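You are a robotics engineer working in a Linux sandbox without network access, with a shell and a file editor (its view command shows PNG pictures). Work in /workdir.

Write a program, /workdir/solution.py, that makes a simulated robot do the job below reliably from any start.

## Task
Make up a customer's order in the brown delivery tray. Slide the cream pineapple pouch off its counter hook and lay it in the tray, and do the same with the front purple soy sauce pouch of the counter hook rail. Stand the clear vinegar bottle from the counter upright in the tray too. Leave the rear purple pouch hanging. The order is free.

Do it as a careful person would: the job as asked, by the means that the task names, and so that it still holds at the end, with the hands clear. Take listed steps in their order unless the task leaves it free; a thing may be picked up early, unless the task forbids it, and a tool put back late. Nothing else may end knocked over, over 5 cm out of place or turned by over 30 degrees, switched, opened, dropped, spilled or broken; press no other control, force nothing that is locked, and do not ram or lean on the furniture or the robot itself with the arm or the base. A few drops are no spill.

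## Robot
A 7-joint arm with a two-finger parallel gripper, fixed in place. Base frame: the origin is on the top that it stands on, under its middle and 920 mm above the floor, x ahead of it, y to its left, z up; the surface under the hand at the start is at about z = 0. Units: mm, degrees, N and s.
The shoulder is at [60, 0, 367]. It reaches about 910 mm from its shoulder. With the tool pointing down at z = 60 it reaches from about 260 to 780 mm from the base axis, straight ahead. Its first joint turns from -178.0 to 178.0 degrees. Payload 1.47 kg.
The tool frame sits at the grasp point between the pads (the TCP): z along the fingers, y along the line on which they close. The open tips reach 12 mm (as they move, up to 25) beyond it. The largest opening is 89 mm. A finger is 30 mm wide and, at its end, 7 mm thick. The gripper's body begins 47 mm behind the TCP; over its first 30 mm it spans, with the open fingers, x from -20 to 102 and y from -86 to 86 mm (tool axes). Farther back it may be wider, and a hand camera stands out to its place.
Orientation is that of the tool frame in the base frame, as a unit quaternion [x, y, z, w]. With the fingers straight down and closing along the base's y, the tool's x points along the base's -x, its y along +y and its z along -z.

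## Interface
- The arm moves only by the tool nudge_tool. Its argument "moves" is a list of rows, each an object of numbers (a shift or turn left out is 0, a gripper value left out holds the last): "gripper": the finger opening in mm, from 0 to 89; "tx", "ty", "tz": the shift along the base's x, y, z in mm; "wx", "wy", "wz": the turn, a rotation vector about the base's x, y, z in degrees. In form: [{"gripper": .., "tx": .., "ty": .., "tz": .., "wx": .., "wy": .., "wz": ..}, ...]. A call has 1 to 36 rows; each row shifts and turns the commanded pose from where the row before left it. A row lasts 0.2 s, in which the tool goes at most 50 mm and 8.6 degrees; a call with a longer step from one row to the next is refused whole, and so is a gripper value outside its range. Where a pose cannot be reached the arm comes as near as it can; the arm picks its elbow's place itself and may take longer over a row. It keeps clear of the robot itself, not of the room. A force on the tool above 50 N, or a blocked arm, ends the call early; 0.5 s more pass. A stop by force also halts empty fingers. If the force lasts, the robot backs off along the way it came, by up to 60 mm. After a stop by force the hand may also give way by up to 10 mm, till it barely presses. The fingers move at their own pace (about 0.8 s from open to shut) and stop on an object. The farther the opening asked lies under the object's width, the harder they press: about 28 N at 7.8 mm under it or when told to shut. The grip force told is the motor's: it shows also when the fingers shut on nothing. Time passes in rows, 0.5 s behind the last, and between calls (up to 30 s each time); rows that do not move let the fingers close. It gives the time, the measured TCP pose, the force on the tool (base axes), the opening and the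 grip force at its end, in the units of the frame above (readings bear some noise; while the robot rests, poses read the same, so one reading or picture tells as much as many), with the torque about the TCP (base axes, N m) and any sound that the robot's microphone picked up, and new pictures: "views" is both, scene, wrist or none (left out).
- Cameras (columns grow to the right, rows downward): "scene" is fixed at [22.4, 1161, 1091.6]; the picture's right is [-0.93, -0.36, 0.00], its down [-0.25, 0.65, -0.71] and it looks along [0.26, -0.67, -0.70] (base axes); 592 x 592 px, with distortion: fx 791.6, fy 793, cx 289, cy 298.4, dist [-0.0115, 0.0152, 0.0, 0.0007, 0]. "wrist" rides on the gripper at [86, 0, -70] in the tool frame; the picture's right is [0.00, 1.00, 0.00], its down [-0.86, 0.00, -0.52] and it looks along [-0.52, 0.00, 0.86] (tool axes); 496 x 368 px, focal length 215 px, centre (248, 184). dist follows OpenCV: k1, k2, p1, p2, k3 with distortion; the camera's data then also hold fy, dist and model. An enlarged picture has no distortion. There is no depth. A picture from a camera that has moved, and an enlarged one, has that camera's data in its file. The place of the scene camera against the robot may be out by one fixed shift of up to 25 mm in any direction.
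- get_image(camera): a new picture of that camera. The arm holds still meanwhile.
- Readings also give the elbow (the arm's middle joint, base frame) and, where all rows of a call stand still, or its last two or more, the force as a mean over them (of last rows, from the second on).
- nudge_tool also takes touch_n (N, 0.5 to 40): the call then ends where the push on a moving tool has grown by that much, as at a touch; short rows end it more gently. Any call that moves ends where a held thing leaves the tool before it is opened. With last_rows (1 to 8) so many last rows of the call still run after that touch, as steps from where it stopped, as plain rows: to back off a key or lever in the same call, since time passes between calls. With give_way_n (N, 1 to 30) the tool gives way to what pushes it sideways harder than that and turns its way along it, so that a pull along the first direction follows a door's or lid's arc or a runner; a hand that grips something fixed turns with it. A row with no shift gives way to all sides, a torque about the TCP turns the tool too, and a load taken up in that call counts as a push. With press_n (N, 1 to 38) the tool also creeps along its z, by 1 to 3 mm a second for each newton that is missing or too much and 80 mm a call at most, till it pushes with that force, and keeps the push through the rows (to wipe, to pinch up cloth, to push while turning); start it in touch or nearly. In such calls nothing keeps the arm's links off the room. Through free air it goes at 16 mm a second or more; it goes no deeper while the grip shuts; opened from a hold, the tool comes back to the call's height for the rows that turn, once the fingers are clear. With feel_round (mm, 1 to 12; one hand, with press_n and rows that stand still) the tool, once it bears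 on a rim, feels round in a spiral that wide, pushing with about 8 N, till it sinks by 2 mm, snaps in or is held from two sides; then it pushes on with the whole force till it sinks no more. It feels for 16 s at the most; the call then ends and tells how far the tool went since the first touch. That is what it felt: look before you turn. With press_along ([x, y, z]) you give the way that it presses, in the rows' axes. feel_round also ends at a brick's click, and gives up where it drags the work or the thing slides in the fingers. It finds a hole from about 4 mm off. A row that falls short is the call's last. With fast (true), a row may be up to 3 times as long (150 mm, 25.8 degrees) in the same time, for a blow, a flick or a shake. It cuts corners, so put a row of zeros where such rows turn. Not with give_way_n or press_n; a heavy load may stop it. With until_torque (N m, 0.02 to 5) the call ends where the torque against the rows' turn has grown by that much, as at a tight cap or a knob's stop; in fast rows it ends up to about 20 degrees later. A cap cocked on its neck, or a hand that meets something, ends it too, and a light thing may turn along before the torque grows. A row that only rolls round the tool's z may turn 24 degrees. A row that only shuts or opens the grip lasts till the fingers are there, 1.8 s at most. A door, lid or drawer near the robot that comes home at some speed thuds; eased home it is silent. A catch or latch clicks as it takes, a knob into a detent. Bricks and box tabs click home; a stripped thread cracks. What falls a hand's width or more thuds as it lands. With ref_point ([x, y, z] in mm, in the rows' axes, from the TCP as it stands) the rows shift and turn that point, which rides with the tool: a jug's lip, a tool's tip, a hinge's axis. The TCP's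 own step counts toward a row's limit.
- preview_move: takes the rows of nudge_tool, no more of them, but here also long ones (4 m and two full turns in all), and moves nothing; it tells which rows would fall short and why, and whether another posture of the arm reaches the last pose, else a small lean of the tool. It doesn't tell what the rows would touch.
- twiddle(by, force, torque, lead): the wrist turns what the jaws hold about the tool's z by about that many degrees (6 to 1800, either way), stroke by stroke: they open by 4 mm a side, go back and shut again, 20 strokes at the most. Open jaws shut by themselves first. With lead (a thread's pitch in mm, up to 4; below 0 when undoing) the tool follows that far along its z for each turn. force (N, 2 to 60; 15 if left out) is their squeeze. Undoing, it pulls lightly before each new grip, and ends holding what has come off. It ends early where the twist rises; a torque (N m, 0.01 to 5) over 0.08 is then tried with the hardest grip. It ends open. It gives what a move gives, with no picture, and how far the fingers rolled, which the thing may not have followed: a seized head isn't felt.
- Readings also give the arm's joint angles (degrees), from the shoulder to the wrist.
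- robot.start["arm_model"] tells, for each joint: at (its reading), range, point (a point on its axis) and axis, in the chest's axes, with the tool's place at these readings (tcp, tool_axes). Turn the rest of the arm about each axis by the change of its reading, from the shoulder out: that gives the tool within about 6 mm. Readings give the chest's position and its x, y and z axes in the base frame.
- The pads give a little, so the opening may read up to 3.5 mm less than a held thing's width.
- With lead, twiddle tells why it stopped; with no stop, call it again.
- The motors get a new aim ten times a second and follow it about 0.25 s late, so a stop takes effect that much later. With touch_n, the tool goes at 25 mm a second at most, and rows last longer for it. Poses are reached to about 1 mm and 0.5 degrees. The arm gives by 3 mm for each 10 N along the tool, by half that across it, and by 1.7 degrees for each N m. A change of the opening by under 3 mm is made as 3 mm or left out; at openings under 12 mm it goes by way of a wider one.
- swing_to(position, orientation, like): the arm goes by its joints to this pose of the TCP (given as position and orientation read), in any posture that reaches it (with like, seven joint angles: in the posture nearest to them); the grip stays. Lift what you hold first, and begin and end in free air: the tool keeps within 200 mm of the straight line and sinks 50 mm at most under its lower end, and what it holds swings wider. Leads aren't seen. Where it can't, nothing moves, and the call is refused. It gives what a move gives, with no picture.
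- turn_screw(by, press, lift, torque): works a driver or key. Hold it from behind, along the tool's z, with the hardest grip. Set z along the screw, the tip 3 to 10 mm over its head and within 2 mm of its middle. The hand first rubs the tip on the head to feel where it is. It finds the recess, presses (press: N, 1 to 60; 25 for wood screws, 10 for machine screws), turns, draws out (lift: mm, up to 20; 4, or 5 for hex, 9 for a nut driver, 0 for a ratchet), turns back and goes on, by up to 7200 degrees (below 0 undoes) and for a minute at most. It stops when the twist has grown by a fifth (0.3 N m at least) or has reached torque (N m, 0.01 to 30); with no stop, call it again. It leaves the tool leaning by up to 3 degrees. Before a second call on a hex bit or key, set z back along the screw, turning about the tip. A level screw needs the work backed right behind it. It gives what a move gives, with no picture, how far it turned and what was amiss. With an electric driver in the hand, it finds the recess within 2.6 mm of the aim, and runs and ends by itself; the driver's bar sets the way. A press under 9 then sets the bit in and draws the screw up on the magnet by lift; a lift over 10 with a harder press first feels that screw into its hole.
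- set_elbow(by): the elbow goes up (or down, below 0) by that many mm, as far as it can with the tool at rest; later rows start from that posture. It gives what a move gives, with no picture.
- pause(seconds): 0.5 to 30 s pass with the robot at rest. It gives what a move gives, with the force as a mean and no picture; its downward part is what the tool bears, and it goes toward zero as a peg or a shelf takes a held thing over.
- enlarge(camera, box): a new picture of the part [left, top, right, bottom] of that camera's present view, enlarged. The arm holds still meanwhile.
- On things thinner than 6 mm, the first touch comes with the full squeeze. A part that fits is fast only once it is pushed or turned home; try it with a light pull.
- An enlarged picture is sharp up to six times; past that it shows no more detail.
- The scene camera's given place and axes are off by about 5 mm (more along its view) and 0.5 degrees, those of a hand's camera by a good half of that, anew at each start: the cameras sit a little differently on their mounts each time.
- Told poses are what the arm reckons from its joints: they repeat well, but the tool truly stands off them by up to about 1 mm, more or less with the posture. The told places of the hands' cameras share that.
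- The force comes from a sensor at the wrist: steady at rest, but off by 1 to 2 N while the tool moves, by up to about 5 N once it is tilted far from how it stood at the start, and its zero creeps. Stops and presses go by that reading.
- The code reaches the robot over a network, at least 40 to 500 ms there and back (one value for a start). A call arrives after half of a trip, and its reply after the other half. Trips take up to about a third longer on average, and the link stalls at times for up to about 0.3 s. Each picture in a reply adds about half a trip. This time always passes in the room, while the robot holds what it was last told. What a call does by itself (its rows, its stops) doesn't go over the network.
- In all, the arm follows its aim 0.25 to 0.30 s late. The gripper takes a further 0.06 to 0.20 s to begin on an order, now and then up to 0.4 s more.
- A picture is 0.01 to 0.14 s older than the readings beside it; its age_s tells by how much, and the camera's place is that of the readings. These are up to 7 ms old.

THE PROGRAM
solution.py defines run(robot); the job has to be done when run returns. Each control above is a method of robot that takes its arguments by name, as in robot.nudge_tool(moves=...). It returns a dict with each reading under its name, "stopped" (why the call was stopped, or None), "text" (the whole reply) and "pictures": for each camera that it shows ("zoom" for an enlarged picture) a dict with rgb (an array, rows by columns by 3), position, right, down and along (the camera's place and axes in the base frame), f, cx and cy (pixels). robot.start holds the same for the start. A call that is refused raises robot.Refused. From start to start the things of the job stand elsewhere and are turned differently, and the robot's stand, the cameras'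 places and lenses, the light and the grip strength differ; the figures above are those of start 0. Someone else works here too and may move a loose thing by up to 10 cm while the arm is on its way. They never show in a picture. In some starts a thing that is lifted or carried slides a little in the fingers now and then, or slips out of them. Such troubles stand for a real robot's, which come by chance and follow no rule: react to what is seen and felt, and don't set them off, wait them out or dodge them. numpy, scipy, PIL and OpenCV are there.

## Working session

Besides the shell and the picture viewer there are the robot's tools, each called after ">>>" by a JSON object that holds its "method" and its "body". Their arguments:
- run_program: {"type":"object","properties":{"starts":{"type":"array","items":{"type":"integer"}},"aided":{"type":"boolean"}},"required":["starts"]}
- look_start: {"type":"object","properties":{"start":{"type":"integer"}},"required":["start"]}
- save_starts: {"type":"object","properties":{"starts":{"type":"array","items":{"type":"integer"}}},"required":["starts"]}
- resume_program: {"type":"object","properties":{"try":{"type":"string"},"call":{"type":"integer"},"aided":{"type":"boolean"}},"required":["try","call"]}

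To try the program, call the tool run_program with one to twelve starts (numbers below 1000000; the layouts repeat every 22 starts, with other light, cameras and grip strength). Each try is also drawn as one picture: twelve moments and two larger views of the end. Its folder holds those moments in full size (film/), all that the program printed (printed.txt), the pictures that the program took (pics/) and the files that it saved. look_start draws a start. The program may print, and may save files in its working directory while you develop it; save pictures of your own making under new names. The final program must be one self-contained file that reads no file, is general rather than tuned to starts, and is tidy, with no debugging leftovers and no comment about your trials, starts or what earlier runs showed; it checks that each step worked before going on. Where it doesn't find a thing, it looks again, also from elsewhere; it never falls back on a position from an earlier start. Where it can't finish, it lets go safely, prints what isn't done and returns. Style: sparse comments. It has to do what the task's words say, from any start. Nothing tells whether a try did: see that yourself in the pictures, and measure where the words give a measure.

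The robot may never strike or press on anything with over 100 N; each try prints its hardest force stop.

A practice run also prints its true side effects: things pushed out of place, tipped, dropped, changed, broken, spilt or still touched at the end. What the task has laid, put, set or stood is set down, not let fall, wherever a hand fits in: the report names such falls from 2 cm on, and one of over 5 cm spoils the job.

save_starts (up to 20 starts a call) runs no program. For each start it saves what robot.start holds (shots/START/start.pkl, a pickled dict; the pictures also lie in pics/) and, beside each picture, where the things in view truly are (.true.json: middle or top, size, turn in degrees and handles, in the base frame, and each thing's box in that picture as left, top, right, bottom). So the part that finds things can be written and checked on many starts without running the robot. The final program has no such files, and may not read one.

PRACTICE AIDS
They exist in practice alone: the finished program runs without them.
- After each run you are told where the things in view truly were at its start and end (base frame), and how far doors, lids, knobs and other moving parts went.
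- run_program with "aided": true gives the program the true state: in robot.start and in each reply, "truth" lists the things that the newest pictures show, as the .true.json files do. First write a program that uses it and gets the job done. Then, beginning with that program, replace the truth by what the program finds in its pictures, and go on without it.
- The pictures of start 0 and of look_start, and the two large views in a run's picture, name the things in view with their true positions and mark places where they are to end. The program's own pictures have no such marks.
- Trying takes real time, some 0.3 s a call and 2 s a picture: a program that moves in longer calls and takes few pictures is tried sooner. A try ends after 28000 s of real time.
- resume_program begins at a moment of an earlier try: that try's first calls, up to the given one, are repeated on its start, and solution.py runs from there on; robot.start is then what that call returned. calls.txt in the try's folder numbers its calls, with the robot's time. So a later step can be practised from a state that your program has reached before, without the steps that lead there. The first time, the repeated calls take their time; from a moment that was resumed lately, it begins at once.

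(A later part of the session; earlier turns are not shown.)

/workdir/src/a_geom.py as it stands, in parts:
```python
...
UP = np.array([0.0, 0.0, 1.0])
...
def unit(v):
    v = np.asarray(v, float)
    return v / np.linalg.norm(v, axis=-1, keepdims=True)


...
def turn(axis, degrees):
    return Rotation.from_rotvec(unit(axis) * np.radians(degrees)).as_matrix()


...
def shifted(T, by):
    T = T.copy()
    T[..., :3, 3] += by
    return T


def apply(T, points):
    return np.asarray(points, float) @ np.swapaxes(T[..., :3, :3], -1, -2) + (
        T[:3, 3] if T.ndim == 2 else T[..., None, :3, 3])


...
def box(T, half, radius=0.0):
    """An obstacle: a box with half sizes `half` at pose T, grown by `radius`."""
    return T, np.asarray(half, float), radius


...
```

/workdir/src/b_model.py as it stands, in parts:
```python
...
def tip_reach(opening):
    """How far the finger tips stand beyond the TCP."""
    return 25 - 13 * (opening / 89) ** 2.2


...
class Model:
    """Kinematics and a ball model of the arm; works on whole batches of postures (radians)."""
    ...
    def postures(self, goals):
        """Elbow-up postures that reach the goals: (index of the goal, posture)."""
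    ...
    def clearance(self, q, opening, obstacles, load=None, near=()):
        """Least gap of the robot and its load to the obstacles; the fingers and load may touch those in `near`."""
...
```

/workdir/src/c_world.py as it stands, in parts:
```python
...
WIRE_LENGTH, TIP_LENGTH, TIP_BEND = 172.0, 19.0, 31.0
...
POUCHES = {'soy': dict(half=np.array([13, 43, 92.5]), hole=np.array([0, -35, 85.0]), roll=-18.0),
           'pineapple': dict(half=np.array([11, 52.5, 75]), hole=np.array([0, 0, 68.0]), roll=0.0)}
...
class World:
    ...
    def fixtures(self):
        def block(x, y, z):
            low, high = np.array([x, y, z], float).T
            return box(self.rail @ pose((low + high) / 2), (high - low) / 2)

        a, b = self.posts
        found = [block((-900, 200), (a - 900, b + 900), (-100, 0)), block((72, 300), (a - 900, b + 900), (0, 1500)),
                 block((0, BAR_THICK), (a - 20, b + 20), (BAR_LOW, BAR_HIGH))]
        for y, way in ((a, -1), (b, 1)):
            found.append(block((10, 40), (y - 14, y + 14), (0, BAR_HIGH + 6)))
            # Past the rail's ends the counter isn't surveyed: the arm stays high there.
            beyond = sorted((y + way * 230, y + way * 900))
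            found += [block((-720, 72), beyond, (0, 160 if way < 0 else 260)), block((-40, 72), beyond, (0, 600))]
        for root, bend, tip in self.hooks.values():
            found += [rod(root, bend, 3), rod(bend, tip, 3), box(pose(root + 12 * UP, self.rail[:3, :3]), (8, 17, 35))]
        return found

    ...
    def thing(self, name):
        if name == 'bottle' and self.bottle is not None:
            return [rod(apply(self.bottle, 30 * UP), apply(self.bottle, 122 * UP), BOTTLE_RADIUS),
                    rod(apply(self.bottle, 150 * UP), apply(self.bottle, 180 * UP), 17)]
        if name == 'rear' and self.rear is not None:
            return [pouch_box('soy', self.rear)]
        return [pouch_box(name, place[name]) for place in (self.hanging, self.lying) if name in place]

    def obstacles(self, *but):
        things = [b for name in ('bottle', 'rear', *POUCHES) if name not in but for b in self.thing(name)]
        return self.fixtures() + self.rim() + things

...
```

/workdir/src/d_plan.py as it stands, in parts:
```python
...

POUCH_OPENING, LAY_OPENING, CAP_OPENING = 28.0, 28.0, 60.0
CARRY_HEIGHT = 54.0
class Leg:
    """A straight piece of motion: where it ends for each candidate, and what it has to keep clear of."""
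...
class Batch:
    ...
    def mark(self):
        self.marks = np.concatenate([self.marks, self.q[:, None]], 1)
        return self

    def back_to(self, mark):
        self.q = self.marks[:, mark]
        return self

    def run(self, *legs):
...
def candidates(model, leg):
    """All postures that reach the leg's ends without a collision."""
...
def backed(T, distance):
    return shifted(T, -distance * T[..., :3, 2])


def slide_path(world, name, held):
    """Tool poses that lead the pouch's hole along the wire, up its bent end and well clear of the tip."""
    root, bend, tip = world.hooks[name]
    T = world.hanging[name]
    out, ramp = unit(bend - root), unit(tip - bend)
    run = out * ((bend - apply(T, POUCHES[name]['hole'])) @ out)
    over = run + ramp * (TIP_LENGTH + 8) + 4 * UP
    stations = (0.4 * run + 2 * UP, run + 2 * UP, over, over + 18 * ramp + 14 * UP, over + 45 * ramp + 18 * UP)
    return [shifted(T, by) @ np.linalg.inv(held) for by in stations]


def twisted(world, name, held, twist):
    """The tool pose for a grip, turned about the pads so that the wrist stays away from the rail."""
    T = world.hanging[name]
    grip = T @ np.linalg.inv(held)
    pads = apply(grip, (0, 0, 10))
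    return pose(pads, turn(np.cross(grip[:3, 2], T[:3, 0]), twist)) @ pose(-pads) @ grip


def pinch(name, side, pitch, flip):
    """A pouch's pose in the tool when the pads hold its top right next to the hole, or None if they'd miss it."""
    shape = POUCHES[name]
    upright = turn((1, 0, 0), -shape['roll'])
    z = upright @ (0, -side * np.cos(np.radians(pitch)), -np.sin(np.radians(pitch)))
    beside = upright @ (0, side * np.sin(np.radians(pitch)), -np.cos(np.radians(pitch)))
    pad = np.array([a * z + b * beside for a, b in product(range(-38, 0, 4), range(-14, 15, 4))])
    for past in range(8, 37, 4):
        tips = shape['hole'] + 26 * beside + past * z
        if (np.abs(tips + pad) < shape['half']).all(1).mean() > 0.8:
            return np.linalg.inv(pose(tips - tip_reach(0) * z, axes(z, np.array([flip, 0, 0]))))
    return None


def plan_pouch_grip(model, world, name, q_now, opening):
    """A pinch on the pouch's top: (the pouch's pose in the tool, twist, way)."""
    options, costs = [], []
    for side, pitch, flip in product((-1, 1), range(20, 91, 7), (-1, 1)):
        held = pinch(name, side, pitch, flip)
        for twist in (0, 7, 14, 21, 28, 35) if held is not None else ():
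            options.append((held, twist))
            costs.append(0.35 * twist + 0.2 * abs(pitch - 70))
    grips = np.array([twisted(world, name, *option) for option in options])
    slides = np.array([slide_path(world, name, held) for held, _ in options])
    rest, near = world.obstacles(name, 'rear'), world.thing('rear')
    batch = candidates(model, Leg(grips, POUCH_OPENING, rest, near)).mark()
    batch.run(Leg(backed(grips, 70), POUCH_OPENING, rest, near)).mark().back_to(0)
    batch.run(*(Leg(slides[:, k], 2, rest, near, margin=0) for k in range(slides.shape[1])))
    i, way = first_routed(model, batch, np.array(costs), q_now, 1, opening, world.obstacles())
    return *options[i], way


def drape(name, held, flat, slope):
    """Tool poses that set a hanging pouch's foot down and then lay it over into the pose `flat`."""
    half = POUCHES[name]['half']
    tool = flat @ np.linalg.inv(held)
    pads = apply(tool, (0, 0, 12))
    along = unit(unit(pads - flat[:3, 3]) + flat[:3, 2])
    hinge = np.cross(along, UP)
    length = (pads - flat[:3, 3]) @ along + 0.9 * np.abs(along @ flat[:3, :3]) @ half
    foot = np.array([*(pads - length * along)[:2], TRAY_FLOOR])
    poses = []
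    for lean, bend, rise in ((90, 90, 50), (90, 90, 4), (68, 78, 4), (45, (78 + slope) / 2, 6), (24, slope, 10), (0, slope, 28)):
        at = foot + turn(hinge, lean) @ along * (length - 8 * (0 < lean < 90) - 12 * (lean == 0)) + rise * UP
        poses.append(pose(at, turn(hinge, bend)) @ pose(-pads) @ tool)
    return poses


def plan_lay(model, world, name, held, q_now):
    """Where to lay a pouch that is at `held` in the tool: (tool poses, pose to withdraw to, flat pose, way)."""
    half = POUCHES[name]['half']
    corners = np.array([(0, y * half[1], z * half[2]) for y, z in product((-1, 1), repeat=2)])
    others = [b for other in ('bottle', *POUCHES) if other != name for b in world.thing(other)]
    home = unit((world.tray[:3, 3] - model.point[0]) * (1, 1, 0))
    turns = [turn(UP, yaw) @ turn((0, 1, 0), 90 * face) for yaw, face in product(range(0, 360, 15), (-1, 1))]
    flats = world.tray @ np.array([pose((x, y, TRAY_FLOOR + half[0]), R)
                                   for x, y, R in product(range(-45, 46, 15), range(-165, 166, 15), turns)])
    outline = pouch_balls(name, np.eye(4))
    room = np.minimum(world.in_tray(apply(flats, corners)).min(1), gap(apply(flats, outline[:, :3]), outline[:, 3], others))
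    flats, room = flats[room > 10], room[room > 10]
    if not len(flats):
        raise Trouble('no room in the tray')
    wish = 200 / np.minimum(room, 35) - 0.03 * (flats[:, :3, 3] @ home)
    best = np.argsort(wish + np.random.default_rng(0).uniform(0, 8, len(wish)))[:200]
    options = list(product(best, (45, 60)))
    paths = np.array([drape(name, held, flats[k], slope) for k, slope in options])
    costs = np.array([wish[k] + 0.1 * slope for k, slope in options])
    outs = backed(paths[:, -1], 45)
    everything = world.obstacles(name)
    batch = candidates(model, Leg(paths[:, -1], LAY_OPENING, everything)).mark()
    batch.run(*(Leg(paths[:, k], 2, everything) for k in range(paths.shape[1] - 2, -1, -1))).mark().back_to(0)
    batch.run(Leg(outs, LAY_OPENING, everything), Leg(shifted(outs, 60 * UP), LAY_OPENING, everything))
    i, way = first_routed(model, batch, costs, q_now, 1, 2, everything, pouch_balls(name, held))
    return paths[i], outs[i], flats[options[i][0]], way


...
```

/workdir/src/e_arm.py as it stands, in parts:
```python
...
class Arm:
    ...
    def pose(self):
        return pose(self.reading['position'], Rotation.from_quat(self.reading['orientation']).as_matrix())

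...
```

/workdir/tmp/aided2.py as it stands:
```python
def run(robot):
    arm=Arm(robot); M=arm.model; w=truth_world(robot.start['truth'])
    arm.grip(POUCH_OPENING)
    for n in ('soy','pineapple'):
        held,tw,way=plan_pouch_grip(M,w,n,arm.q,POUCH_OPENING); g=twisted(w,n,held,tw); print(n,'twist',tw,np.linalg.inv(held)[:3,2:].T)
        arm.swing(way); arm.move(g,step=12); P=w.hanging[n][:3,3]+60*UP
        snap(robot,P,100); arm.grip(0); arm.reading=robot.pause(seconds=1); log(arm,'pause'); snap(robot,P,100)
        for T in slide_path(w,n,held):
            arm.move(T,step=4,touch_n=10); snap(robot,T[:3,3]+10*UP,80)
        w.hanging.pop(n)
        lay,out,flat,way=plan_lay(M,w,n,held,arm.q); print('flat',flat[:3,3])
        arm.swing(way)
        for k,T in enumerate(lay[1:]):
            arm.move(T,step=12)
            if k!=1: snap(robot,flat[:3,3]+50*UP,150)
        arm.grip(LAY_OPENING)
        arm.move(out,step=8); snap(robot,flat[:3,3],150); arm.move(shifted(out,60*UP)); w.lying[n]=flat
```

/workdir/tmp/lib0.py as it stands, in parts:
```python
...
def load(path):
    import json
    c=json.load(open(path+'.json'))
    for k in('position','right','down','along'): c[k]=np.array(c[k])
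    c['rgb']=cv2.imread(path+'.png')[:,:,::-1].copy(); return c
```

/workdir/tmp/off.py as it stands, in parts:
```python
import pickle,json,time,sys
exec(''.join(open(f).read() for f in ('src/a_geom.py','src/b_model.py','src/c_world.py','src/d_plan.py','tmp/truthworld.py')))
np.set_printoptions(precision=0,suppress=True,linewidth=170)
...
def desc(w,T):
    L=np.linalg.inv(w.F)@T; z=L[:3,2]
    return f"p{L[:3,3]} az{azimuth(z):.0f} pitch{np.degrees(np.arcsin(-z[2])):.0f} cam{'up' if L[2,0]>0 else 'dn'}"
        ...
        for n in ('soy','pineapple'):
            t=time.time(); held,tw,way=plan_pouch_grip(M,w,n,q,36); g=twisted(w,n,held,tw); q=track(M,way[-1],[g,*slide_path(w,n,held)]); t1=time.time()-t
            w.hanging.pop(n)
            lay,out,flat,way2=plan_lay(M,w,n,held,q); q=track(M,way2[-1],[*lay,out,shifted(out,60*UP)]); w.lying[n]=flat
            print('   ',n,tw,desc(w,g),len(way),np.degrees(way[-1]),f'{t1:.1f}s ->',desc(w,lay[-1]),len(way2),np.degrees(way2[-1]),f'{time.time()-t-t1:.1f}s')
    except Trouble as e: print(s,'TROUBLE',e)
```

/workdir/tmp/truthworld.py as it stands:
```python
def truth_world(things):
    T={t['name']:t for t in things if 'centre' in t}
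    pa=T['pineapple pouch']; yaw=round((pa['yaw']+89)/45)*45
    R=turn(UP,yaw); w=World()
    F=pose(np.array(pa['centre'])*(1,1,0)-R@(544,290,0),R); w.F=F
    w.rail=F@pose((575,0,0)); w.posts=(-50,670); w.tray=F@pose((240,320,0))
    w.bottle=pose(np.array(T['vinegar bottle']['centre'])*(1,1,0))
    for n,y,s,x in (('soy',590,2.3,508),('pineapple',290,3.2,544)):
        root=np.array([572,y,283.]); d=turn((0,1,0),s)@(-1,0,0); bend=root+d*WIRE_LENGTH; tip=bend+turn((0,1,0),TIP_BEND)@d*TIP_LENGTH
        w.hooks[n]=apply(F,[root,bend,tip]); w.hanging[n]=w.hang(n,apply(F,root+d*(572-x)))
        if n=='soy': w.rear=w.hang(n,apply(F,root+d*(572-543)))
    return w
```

```bash
cd /workdir && cat > tmp/dbg.py <<'E'
import sys; sys.argv=sys.argv[:1]
exec(open('tmp/off.py').read())
for s,name in ((0,'soy'),(2,'soy'),(0,'pineapple'),(4,'pineapple')):
    d=pickle.load(open(f'shots/{s}/start.pkl','rb')); model=Model(d)
    world=truth_world(json.load(open(f'shots/{s}/pics/000_scene.true.json'))['things']); world.bottle=None
    rest, near = world.obstacles(name, 'rear'), world.thing('rear')
    print(s,name)
    for side,pitch in product((-1,1),range(20,91,10)):
        out=[]
        for flip in (-1,1):
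            held=pinch(name,side,pitch,flip)
            if held is None: continue
            for tw in (0,14,28):
                g=twisted(world,name,held,tw)[None]; idx,q=model.postures(g)
                if not len(q): out.append('   -  '); continue
                c=model.clearance(q,28,rest,None,near); b=candidates(model,Leg(g,28,rest,near)).mark(); st=int(len(b.q)>0)
                b.run(Leg(backed(g,70),28,rest,near)).back_to(0); st+=len(b.q)>0
                for T in slide_path(world,name,held): b.run(Leg(T[None],2,rest,near,margin=0)); st+=len(b.q)>0
                out.append(f'{c.max():4.0f}/{st}')
        if out: print(side,pitch,*out)
E
python3 tmp/dbg.py
```

```text
0 soy
-1 20    1/0    7/4    6/4    2/0    7/4    6/4
-1 30    3/0    7/4    7/4    3/0    7/4    7/4
-1 40    2/0    7/4    7/4    2/0    7/4    7/4
1 20    -      -      -      -      -      -  
1 30    -      -      -      -      -      -  
1 40    -      -      -      -      -      -  
1 50    -      -      -      -      -      -  
1 60    -      -      -      -      -      -  
1 70    -      -      -      -      -      -  
1 80    -      -      -      -      -      -  
1 90    -      -      7/2    -      -      7/2
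2 soy
-1 20    1/0    7/4    6/4    2/0    7/4    6/4
-1 30    3/0    7/4    7/4    3/0    7/4    7/4
-1 40    2/0    7/4    7/0    2/0    7/4    7/0
1 20    -      -      -      -      -      -  
1 30    -      -      -      -      -      -  
1 40    -      -      -      -      -      -  
1 50    -      -      -      -      -      -  
1 60    -      -      -      -      -      -  
1 70    -      -      -      -      -      -  
1 80    -      -      -      -      -      -  
1 90    -      -      -      -      -      -  
0 pineapple
-1 20  -22/0  -14/0   -4/0  -22/0  -14/0   -4/0
-1 30  -22/0  -14/0   -4/0  -22/0  -14/0   -4/0
-1 40  -16/0  -14/0   -4/0  -16/0  -14/0   -4/0
-1 50   -8/0   -4/0   -4/0   -8/0   -4/0   -4/0
-1 60   -8/0   -4/0   -4/0   -8/0   -4/0   -4/0
-1 70   -8/0   -5/0   -4/0   -8/0   -5/0   -4/0
-1 80   -8/0   -7/0   -4/0   -8/0   -7/0   -4/0
-1 90   -8/0   -6/0   -4/0   -8/0   -6/0   -4/0
1 20    -    -14/0   -4/0    -    -14/0   -4/0
1 30    -    -14/0   -4/0    -    -14/0   -4/0
1 40  -16/0  -14/0   -4/0  -16/0  -14/0   -4/0
1 50   -8/0   -4/0   -4/0   -8/0   -4/0   -4/0
1 60   -8/0   -4/0   -4/0   -8/0   -4/0   -4/0
1 70   -8/0   -5/0   -4/0   -8/0   -5/0   -4/0
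1 80   -8/0   -7/0   -4/0   -8/0   -7/0   -4/0
1 90   -8/0   -6/0   -4/0   -8/0   -6/0   -4/0
4 pineapple
-1 20    -      -     -4/0    -      -     -4/0
-1 30    -      -     -4/0    -      -     -4/0
-1 40    -      -     -4/0    -      -     -4/0
-1 50    -      -     -4/0    -      -     -4/0
-1 60    -     -4/0   -4/0    -     -4/0   -4/0
-1 70    -     -5/0   -4/0    -     -5/0   -4/0
-1 80   -8/0   -7/0   -4/0   -8/0   -7/0   -4/0
-1 90   -8/0   -6/0   -4/0   -8/0   -6/0   -4/0
1 20  -22/0  -14/0   -4/0  -22/0  -14/0   -4/0
1 30  -22/0  -14/0   -4/0  -22/0  -14/0   -4/0
1 40  -16/0  -14/0   -4/0  -16/0  -14/0   -4/0
1 50   -8/0   -4/0   -4/0   -8/0   -4/0   -4/0
1 60   -8/0   -4/0   -4/0   -8/0   -4/0   -4/0
1 70   -8/0   -5/0   -4/0   -8/0   -5/0   -4/0
1 80   -8/0   -7/0   -4/0   -8/0   -7/0   -4/0
1 90   -8/0   -6/0   -4/0   -8/0   -6/0   -4/0
```

```bash
cd /workdir && python3 - <<'E'
s=open('src/d_plan.py').read()
a=s.index('    run = out * ((bend'); b=s.index('def twisted')
s=s[:a]+'''    hole = apply(T, POUCHES[name]['hole'])
    run = out * ((bend - hole) @ out)
    stations = ((0.4 * run, 2, 0), (run - 25 * out, 2, 0), (run, 2, 14), (run + 0.5 * TIP_LENGTH * ramp, 3, 24),
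                (run + (TIP_LENGTH + 12) * ramp, 5, 24), (run + (TIP_LENGTH + 50) * ramp, 14, 10))
    return [pose(hole + by + lift * UP, turn(np.cross(out, UP), lean)) @ shifted(T, -hole) @ np.linalg.inv(held)
            for by, lift, lean in stations]


'''+s[b:]
s=s.replace("def pinch(name, side, pitch, flip):","def pinch(name, side, pitch, offset, flip):").replace("26 * beside","offset * beside")
s=s.replace("""for side, pitch, flip in product((-1, 1), range(20, 91, 7), (-1, 1)):
        held = pinch(name, side, pitch, flip)""","""for side, pitch, offset, flip in product((-1, 1), range(20, 91, 7), (27, 35), (-1, 1)):
        held = pinch(name, side, pitch, offset, flip)""").replace("0.2 * abs(pitch - 70))","0.2 * abs(pitch - 70) + 0.5 * offset)").replace("(0, 7, 14, 21, 28, 35)","(0, 8, 16, 24, 32)")
s=s.replace("POUCH_OPENING, LAY_OPENING, CAP_OPENING = 28.0,","POUCH_OPENING, LAY_OPENING, CAP_OPENING = 24.0,")
open('src/d_plan.py','w').write(s)
E
OMP_NUM_THREADS=1 python3 tmp/off.py 0 2 4 13 9
cat src/a_geom.py src/b_model.py src/c_world.py src/d_plan.py src/e_arm.py tmp/dev.py tmp/truthworld.py tmp/aided2.py > solution.py
```

```text
0 bottle p[571. 141. 189.] az30 pitch30 camdn 3 -> p[185. 487. 201.] az90 pitch30 camdn 1.6s
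0 TROUBLE no free way for the arm
2 bottle p[482. 126. 192.] az-30 pitch90 camdn 1 -> p[185. 492. 204.] az-18 pitch90 camdn 1.8s
2 TROUBLE no free way for the arm
4 bottle p[409. -77. 191.] az-75 pitch60 camdn 1 -> p[187. 150. 203.] az-135 pitch60 camdn 1.5s
    soy 16 p[505. 623. 274.] az-51 pitch64 camdn 2 [103.   5.   1. 114. -30.  53. -62.] 1.0s -> p[270. 239.  42.] az96 pitch60 camdn 2 [ 57.  -6.   2. 142.  -2.  47. -30.] 0.9s
4 TROUBLE no free way for the arm
13 bottle p[ 444. -132.  192.] az15 pitch90 camdn 1 -> p[185. 492. 204.] az97 pitch90 camdn 1.9s
13 TROUBLE no free way for the arm
9 bottle p[338.  10. 192.] az165 pitch75 camup 1 -> p[187. 491. 204.] az165 pitch75 camup 1.9s
9 TROUBLE no free way for the arm
```

```bash
cd /workdir && sed -i 's/held=pinch(name,side,pitch,flip)/held=pinch(name,side,pitch,off,1)/; s/for flip in (-1,1):/for off in (27,35):/; s/for tw in (0,14,28)/for tw in (8,16,24,32)/; s/        if out: print/        if any("\/" in o for o in out): print/' tmp/dbg.py && python3 tmp/dbg.py
```

```text
0 soy
-1 20    7/8    8/8    7/1    7/8    8/8   12/1   15/1   15/8
-1 30    7/8    8/8    8/8    8/8    9/8   14/8   16/8   16/8
-1 40    7/8    8/8    8/8    8/8
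1 90    -      -      8/2    8/2    -      -     16/0   16/2
2 soy
-1 20    7/8    8/8    7/1    7/8    8/8   12/1   15/1   15/8
-1 30    7/8    8/8    8/8    8/8    9/8   14/8   16/8   16/2
-1 40    7/8    8/8    8/0    8/2
0 pineapple
-1 20  -14/0  -14/0   -5/0   -4/0  -11/0  -10/0   -4/0   -4/0
-1 30  -14/0  -14/0   -5/0   -4/0  -14/0  -14/0   -5/0   -2/0
-1 40  -14/0  -14/0   -5/0   -4/0  -14/0  -14/0   -5/0    1/0
-1 50   -6/0   -4/0   -4/0   -3/0  -11/0   -8/0   -1/0    3/0
-1 60   -4/0   -4/0   -4/0   -4/0   -3/0    1/0    3/0    4/8
-1 70   -5/0   -4/0   -4/0   -4/0   -3/0    0/0    1/0    2/0
-1 80   -7/0   -6/0   -4/0   -4/0   -3/0    1/0    2/0    2/0
-1 90   -6/0   -5/0   -4/0   -4/0   -3/0    2/0    2/0    3/0
1 20  -14/0  -14/0   -5/0   -4/0  -11/0  -10/0   -4/0   -4/0
1 30  -14/0  -14/0   -5/0   -4/0  -14/0  -14/0   -5/0   -2/0
1 40  -14/0  -14/0   -5/0   -4/0  -14/0  -14/0   -5/0    1/0
1 50   -6/0   -4/0   -4/0   -3/0  -11/0   -8/0   -1/0    3/0
1 60   -4/0   -4/0   -4/0   -4/0   -3/0    1/0    3/0    4/8
1 70   -5/0   -4/0   -4/0   -4/0   -3/0    0/0    1/0    2/0
1 80   -7/0   -6/0   -4/0   -4/0   -3/0    1/0    2/0    2/0
1 90   -6/0   -5/0   -4/0   -4/0   -2/0    2/0    2/0    3/0
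4 pineapple
-1 20    -      -      -     -4/0    -      -      -     -4/0
-1 30    -      -     -5/0   -4/0    -      -     -5/0   -2/0
-1 40    -      -     -5/0   -4/0    -      -     -5/0    1/0
-1 50    -     -4/0   -4/0   -3/0    -      -     -1/0    3/0
-1 60    -     -4/0   -4/0   -4/0    -      1/0    3/0    4/2
-1 70   -5/0   -4/0   -4/0   -4/0   -3/0    0/0    1/0    2/0
-1 80   -7/0   -6/0   -4/0   -4/0   -3/0    1/0    2/0    2/0
-1 90   -6/0   -5/0   -4/0   -4/0   -3/0    2/0    2/0    3/0
1 20  -14/0  -14/0   -5/0   -4/0  -11/0  -10/0   -4/0   -4/0
1 30  -14/0  -14/0   -5/0   -4/0  -14/0  -14/0   -5/0   -2/0
1 40  -14/0  -14/0   -5/0   -4/0  -14/0  -14/0   -5/0    1/0
1 50   -6/0   -4/0   -4/0   -3/0  -11/0   -8/0   -1/0    3/0
1 60   -4/0   -4/0   -4/0   -4/0   -3/0    1/0    3/0    4/8
1 70   -5/0   -4/0   -4/0   -4/0   -3/0    0/0    1/0    2/0
1 80   -7/0   -6/0   -4/0   -4/0   -3/0    1/0    2/0    2/0
1 90   -6/0   -5/0   -4/0   -4/0   -3/0    2/0    3/0    3/0
```

```bash
cd /workdir && python3 - <<'E'
s=open('src/d_plan.py').read()
a=s.index('def twisted'); b=s.index('def pinch')
s=s[:a]+'''def pouch_approach(world, name, held, twist):
    """Tool poses before and at a grip, turned about the finger tips so that the wrist stays away from the rail."""
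    T = world.hanging[name]
    square = T @ np.linalg.inv(held)
    tips = apply(square, (0, 0, tip_reach(0)))
    grip = pose(tips, turn(np.cross(square[:3, 2], T[:3, 0]), twist)) @ pose(-tips) @ square
    return shifted(grip, -70 * square[:3, 2]), grip


'''+s[b:]
s=s.replace("grips = np.array([twisted(world, name, *option) for option in options])","befores, grips = np.swapaxes([pouch_approach(world, name, *option) for option in options], 0, 1)").replace("batch.run(Leg(backed(grips, 70), POUCH_OPENING, rest, near))","batch.run(Leg(befores, POUCH_OPENING, rest, near))")
open('src/d_plan.py','w').write(s)
s=open('src/c_world.py').read()
s=s.replace("box(pose(root + 12 * UP, self.rail[:3, :3]), (8, 17, 35))","box(pose(root, self.rail[:3, :3]) @ pose((7, 0, 12)), (12, 16, 35))")
open('src/c_world.py','w').write(s)
for f in ('tmp/off.py','tmp/aided2.py'):
    s=open(f).read().replace("twisted(w,n,held,tw)","pouch_approach(w,n,held,tw)[1]")
    s=s.replace("            lay,out,flat,way2","            print('   ',n,tw,desc(w,g),len(way),np.degrees(way[-1]),f'{t1:.1f}s',end=' ')\n            lay,out,flat,way2").replace("""print('   ',n,tw,desc(w,g),len(way),np.degrees(way[-1]),f'{t1:.1f}s ->',""","print('->',")
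    open(f,'w').write(s)
E
OMP_NUM_THREADS=1 python3 tmp/off.py 0 2 4 13 9
```

```text
0 bottle p[571. 141. 189.] az30 pitch30 camdn 3 -> p[185. 487. 201.] az90 pitch30 camdn 1.6s
    soy 16 p[501. 580. 250.] az71 pitch33 camdn 2 [ 84.  31. -42. 107. 112.  34.  59.] 0.5s 0 TROUBLE no free way for the arm
2 bottle p[482. 126. 192.] az-30 pitch90 camdn 1 -> p[185. 492. 204.] az-18 pitch90 camdn 1.7s
    soy 8 p[505. 581. 258.] az79 pitch41 camup 2 [ 76.  44. -36.  81.  84.  38. -89.] 0.4s 2 TROUBLE no free way for the arm
4 bottle p[409. -77. 191.] az-75 pitch60 camdn 1 -> p[187. 150. 203.] az-135 pitch60 camdn 1.4s
    soy 16 p[501. 623. 273.] az-51 pitch64 camdn 2 [103.   8.   1. 110. -30.  54. -63.] 1.0s -> p[270. 239.  42.] az96 pitch60 camdn 2 [ 57.  -6.   2. 142.  -2.  47. -30.] 0.8s
    pineapple 32 p[531. 264. 279.] az21 pitch55 camup 2 [  52.   27.   -1.   85.   38.   55. -144.] 0.7s -> p[274. 446.  42.] az164 pitch60 camup 2 [  61.  -39.   -4.  173.   -1.   47. -109.] 0.5s
13 bottle p[ 444. -132.  192.] az15 pitch90 camdn 1 -> p[185. 492. 204.] az97 pitch90 camdn 1.9s
    soy 8 p[505. 581. 258.] az79 pitch41 camdn 2 [ -3.  22.  -0. 105.  73.  29.  77.] 0.5s 13 TROUBLE no free way for the arm
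9 bottle p[338.  10. 192.] az165 pitch75 camup 1 -> p[187. 491. 204.] az165 pitch75 camup 1.9s
    soy 8 p[505. 581. 258.] az79 pitch41 camup 2 [ 76.  44. -36.  81.  84.  38. -89.] 0.4s 9 TROUBLE no free way for the arm
```

```bash
cd /workdir && python3 - <<'E'
s=open('src/d_plan.py').read()
s=s.replace("along = unit(unit(pads - flat[:3, 3]) + flat[:3, 2])","along = unit(2 * unit(pads - flat[:3, 3]) - tool[:3, 2])")
s=s.replace("""    length = (pads - flat[:3, 3]) @ along + 0.9 * np.abs(along @ flat[:3, :3]) @ half""","""    length = (pads - flat[:3, 3]) @ along + 0.92 * np.abs(along @ flat[:3, :3]) @ half""")
s=s.replace("product(best, (45, 60))","product(best, (50, 65))")
open('src/d_plan.py','w').write(s)
E
OMP_NUM_THREADS=1 python3 tmp/off.py 0 2 4 13 9
cat src/a_geom.py src/b_model.py src/c_world.py src/d_plan.py src/e_arm.py tmp/dev.py tmp/truthworld.py tmp/aided2.py > solution.py
```

```text
0 bottle p[571. 141. 189.] az30 pitch30 camdn 3 -> p[185. 487. 201.] az90 pitch30 camdn 1.5s
    soy 16 p[501. 580. 250.] az71 pitch33 camdn 2 [ 84.  31. -42. 107. 112.  34.  59.] 0.4s -> p[248. 300.  41.] az-8 pitch50 camdn 2 [ 67.  20.   1. 115. -35.  62. -49.] 0.4s
    pineapple 32 p[531. 317. 280.] az-30 pitch52 camdn 2 [ 47.  15.   1. 102. -43.  62. -27.] 0.8s -> p[304. 149.  43.] az161 pitch65 camup 1 [ 42. -41.  21. 170.  17.  52. 159.] 0.3s
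2 bottle p[482. 126. 192.] az-30 pitch90 camdn 1 -> p[185. 492. 204.] az-18 pitch90 camdn 1.7s
    soy 8 p[505. 581. 258.] az79 pitch41 camup 2 [ 76.  44. -36.  81.  84.  38. -89.] 0.4s -> p[243. 367.  42.] az-14 pitch53 camup 3 [ 76.  10.  -1. 132. 132. -29. -88.] 0.6s
    pineapple 32 p[531. 317. 280.] az-30 pitch52 camdn 2 [ 86.  38. -44.  81. -13.  63. -41.] 0.7s -> p[206. 176.  43.] az-19 pitch65 camup 2 [ 59. -13. -20. 152.  -6.  39. -24.] 0.3s
4 bottle p[409. -77. 191.] az-75 pitch60 camdn 1 -> p[187. 150. 203.] az-135 pitch60 camdn 1.4s
    soy 16 p[501. 623. 273.] az-51 pitch64 camdn 2 [103.   8.   1. 110. -30.  54. -63.] 1.0s -> p[270. 240.  43.] az96 pitch65 camdn 2 [ 55.  -8.   3. 143.  -1.  46. -31.] 0.8s
    pineapple 32 p[531. 264. 279.] az21 pitch55 camup 2 [  52.   27.   -1.   85.   38.   55. -144.] 0.7s -> p[304. 491.  43.] az-175 pitch64 camdn 1 [ 63. -24.  -9. 161.   0.  49.  34.] 0.3s
13 bottle p[ 444. -132.  192.] az15 pitch90 camdn 1 -> p[185. 492. 204.] az97 pitch90 camdn 1.8s
    soy 8 p[505. 581. 258.] az79 pitch41 camdn 2 [ -3.  22.  -0. 105.  73.  29.  77.] 0.5s -> p[246. 293.  42.] az-1 pitch53 camdn 2 [ 23.  12.  -7. 124. -33.  54. -57.] 0.4s
    pineapple 32 p[531. 317. 280.] az-30 pitch52 camdn 1 [ -3.  12.   1. 107. -44.  58. -29.] 0.8s -> p[304. 149.  43.] az161 pitch65 camup 1 [-11. -49.  19. 174.  17.  56. 150.] 0.3s
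9 bottle p[338.  10. 192.] az165 pitch75 camup 1 -> p[187. 491. 204.] az165 pitch75 camup 1.9s
    soy 8 p[505. 581. 258.] az79 pitch41 camup 2 [ 76.  44. -36.  81.  84.  38. -89.] 0.4s -> p[243. 367.  42.] az-14 pitch53 camup 3 [ 76.  10.  -1. 132. 132. -29. -89.] 0.7s
    pineapple 32 p[531. 317. 280.] az-30 pitch52 camdn 2 [ 86.  38. -44.  81. -13.  63. -41.] 0.8s -> p[206. 176.  43.] az-19 pitch65 camup 2 [ 59. -13. -20. 152.  -6.  39. -24.] 0.3s
```

>>> {"method": "run_program", "body": {"starts": [9], "aided": true}}

```text
start 9: the program ran to its end; ended at 87 s after 71 calls; force stops 0; side effects: none; picture: runs/008_start9/film.png
truly, at the start (base frame, mm): soy sauce pouch middle [508.0, 697.0, 194.0], turned -89.0 degrees; delivery tray top [240.0, 420.0, 4.0], turned 0.0 degrees; pineapple pouch middle [544.0, 390.0, 216.0], turned -89.0 degrees; vinegar bottle middle [336.0, 111.0, 94.0], turned -84.0 degrees; bottle cap middle [336.0, 111.0, 183.0], turned -84.0 degrees; third counter hook middle [486.0, 390.0, 294.0], turned -90.0 degrees; delivery tray middle [240.0, 420.0, 20.0], turned 0.0 degrees; peanut bag middle [199.0, 100.0, 10.0], turned -92.0 degrees
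truly, at the end (base frame, mm): soy sauce pouch middle [209.0, 535.0, 13.0]; delivery tray top [240.0, 420.0, 4.0], turned 0.0 degrees; pineapple pouch middle [243.0, 348.0, 11.0]; vinegar bottle middle [336.0, 111.0, 94.0], turned -84.0 degrees; delivery tray middle [240.0, 420.0, 20.0], turned 0.0 degrees; peanut bag middle [199.0, 100.0, 10.0], turned -92.0 degrees; bottle cap middle [336.0, 111.0, 183.0], turned -84.0 degrees; spare hook middle [237.0, 24.0, 9.0], turned 36.0 degrees; third counter hook middle [486.0, 390.0, 295.0], turned -90.0 degrees; coconut milk pouch middle [225.0, 750.0, 9.0], turned -84.0 degrees
, 0), ('third cou', [486.0, 390.0, 295.0], -90.0, 0), ('first cou', [486.0, 690.0, 294.0], -90.0, 0), ('delivery ', [240.0, 420.0, 20.0], 0.0, 0), ('soy sauce', [544.0, 697.0, 192.0], -88.0, 18)]
flat [240. 345.  15.]
  70.8 swing dq 2.4 p[307.8, 395.4, 373.0] F[0.1, 0.7, -1.7] M[-0.11, 0.0, 0.04] w1.7/24.6 
  72.0 swing dq 6.8 p[261.3, 369.1, 397.9] F[0.1, 0.7, -1.8] M[-0.13, 0.0, 0.01] w1.7/24.5 
  73.7 swing dq 16.3 p[315.9, 313.6, 208.9] F[0.1, -0.3, -1.3] M[0.04, 0.04, -0.02] w1.7/25.2 
  75.2 move p[316.5, 313.8, 162.9] F[0.1, -0.2, -0.8] M[0.01, 0.06, 0.0] w1.7/24.8 
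    truth [('soy sauce', [209.0, 535.0, 13.0], None, None), ('pineapple', [320.0, 317.0, 87.0], None, None), ('vinegar b', [336.0, 111.0, 94.0], -84.0, 0), ('delivery ', [240.0, 420.0, 20.0], 0.0, 0), ('third cou', [486.0, 390.0, 295.0], -90.0, 0), ('soy sauce', [544.0, 697.0, 192.0], -88.0, 18)]
  77.1 move p[266.8, 333.8, 144.9] F[0.4, 0.4, 0.0] M[-0.06, 0.1, -0.01] w1.7/24.2 
  78.8 move p[225.1, 353.0, 117.1] F[0.6, 0.2, -0.1] M[-0.03, 0.15, -0.02] w1.7/24.7 
    truth [('soy sauce', [209.0, 535.0, 13.0], None, None), ('pineapple', [266.0, 341.0, 55.0], None, None), ('vinegar b', [336.0, 111.0, 94.0], -84.0, 0), ('delivery ', [240.0, 420.0, 20.0], 0.0, 0), ('third cou', [486.0, 390.0, 295.0], -90.0, 0)]
  80.5 move p[198.0, 362.4, 79.5] F[0.8, 0.1, -0.3] M[-0.01, 0.11, -0.03] w1.7/24.3 
    truth [('soy sauce', [209.0, 535.0, 13.0], None, None), ('pineapple', [249.0, 346.0, 32.0], None, None), ('vinegar b', [336.0, 111.0, 94.0], -84.0, 0), ('delivery ', [240.0, 420.0, 20.0], 0.0, 0), ('third cou', [486.0, 390.0, 295.0], -90.0, 0)]
  82.1 move p[190.7, 365.9, 43.6] F[0.2, 0.2, 1.9] M[-0.04, 0.17, -0.05] w1.7/24.5 
    truth [('soy sauce', [209.0, 535.0, 13.0], None, None), ('pineapple', [244.0, 350.0, 16.0], None, None), ('vinegar b', [336.0, 111.0, 94.0], -84.0, 0), ('delivery ', [240.0, 420.0, 20.0], 0.0, 0), ('third cou', [486.0, 390.0, 295.0], -90.0, 0)]
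  83.6 grip 28.0 p[190.1, 365.7, 42.7] F[0.8, 0.5, 0.4] M[-0.06, 0.14, -0.04] w28.1/0.1 mean force: [0.5, 0.6, 0.89]
  85.5 move p[172.8, 372.2, 83.5] F[0.5, 0.6, -0.1] M[-0.09, 0.07, -0.05] w28.1/0.0 
    truth [('soy sauce', [209.0, 535.0, 13.0], None, None), ('pineapple', [243.0, 348.0, 11.0], None, None), ('vinegar b', [336.0, 111.0, 94.0], -84.0, 0), ('delivery ', [240.0, 420.0, 20.0], 0.0, 0), ('third cou', [486.0, 390.0, 295.0], -90.0, 0)]
  87.0 move p[173.1, 371.8, 143.7] F[0.8, 0.2, 0.0] M[-0.04, 0.1, -0.03] w28.1/0.0
```

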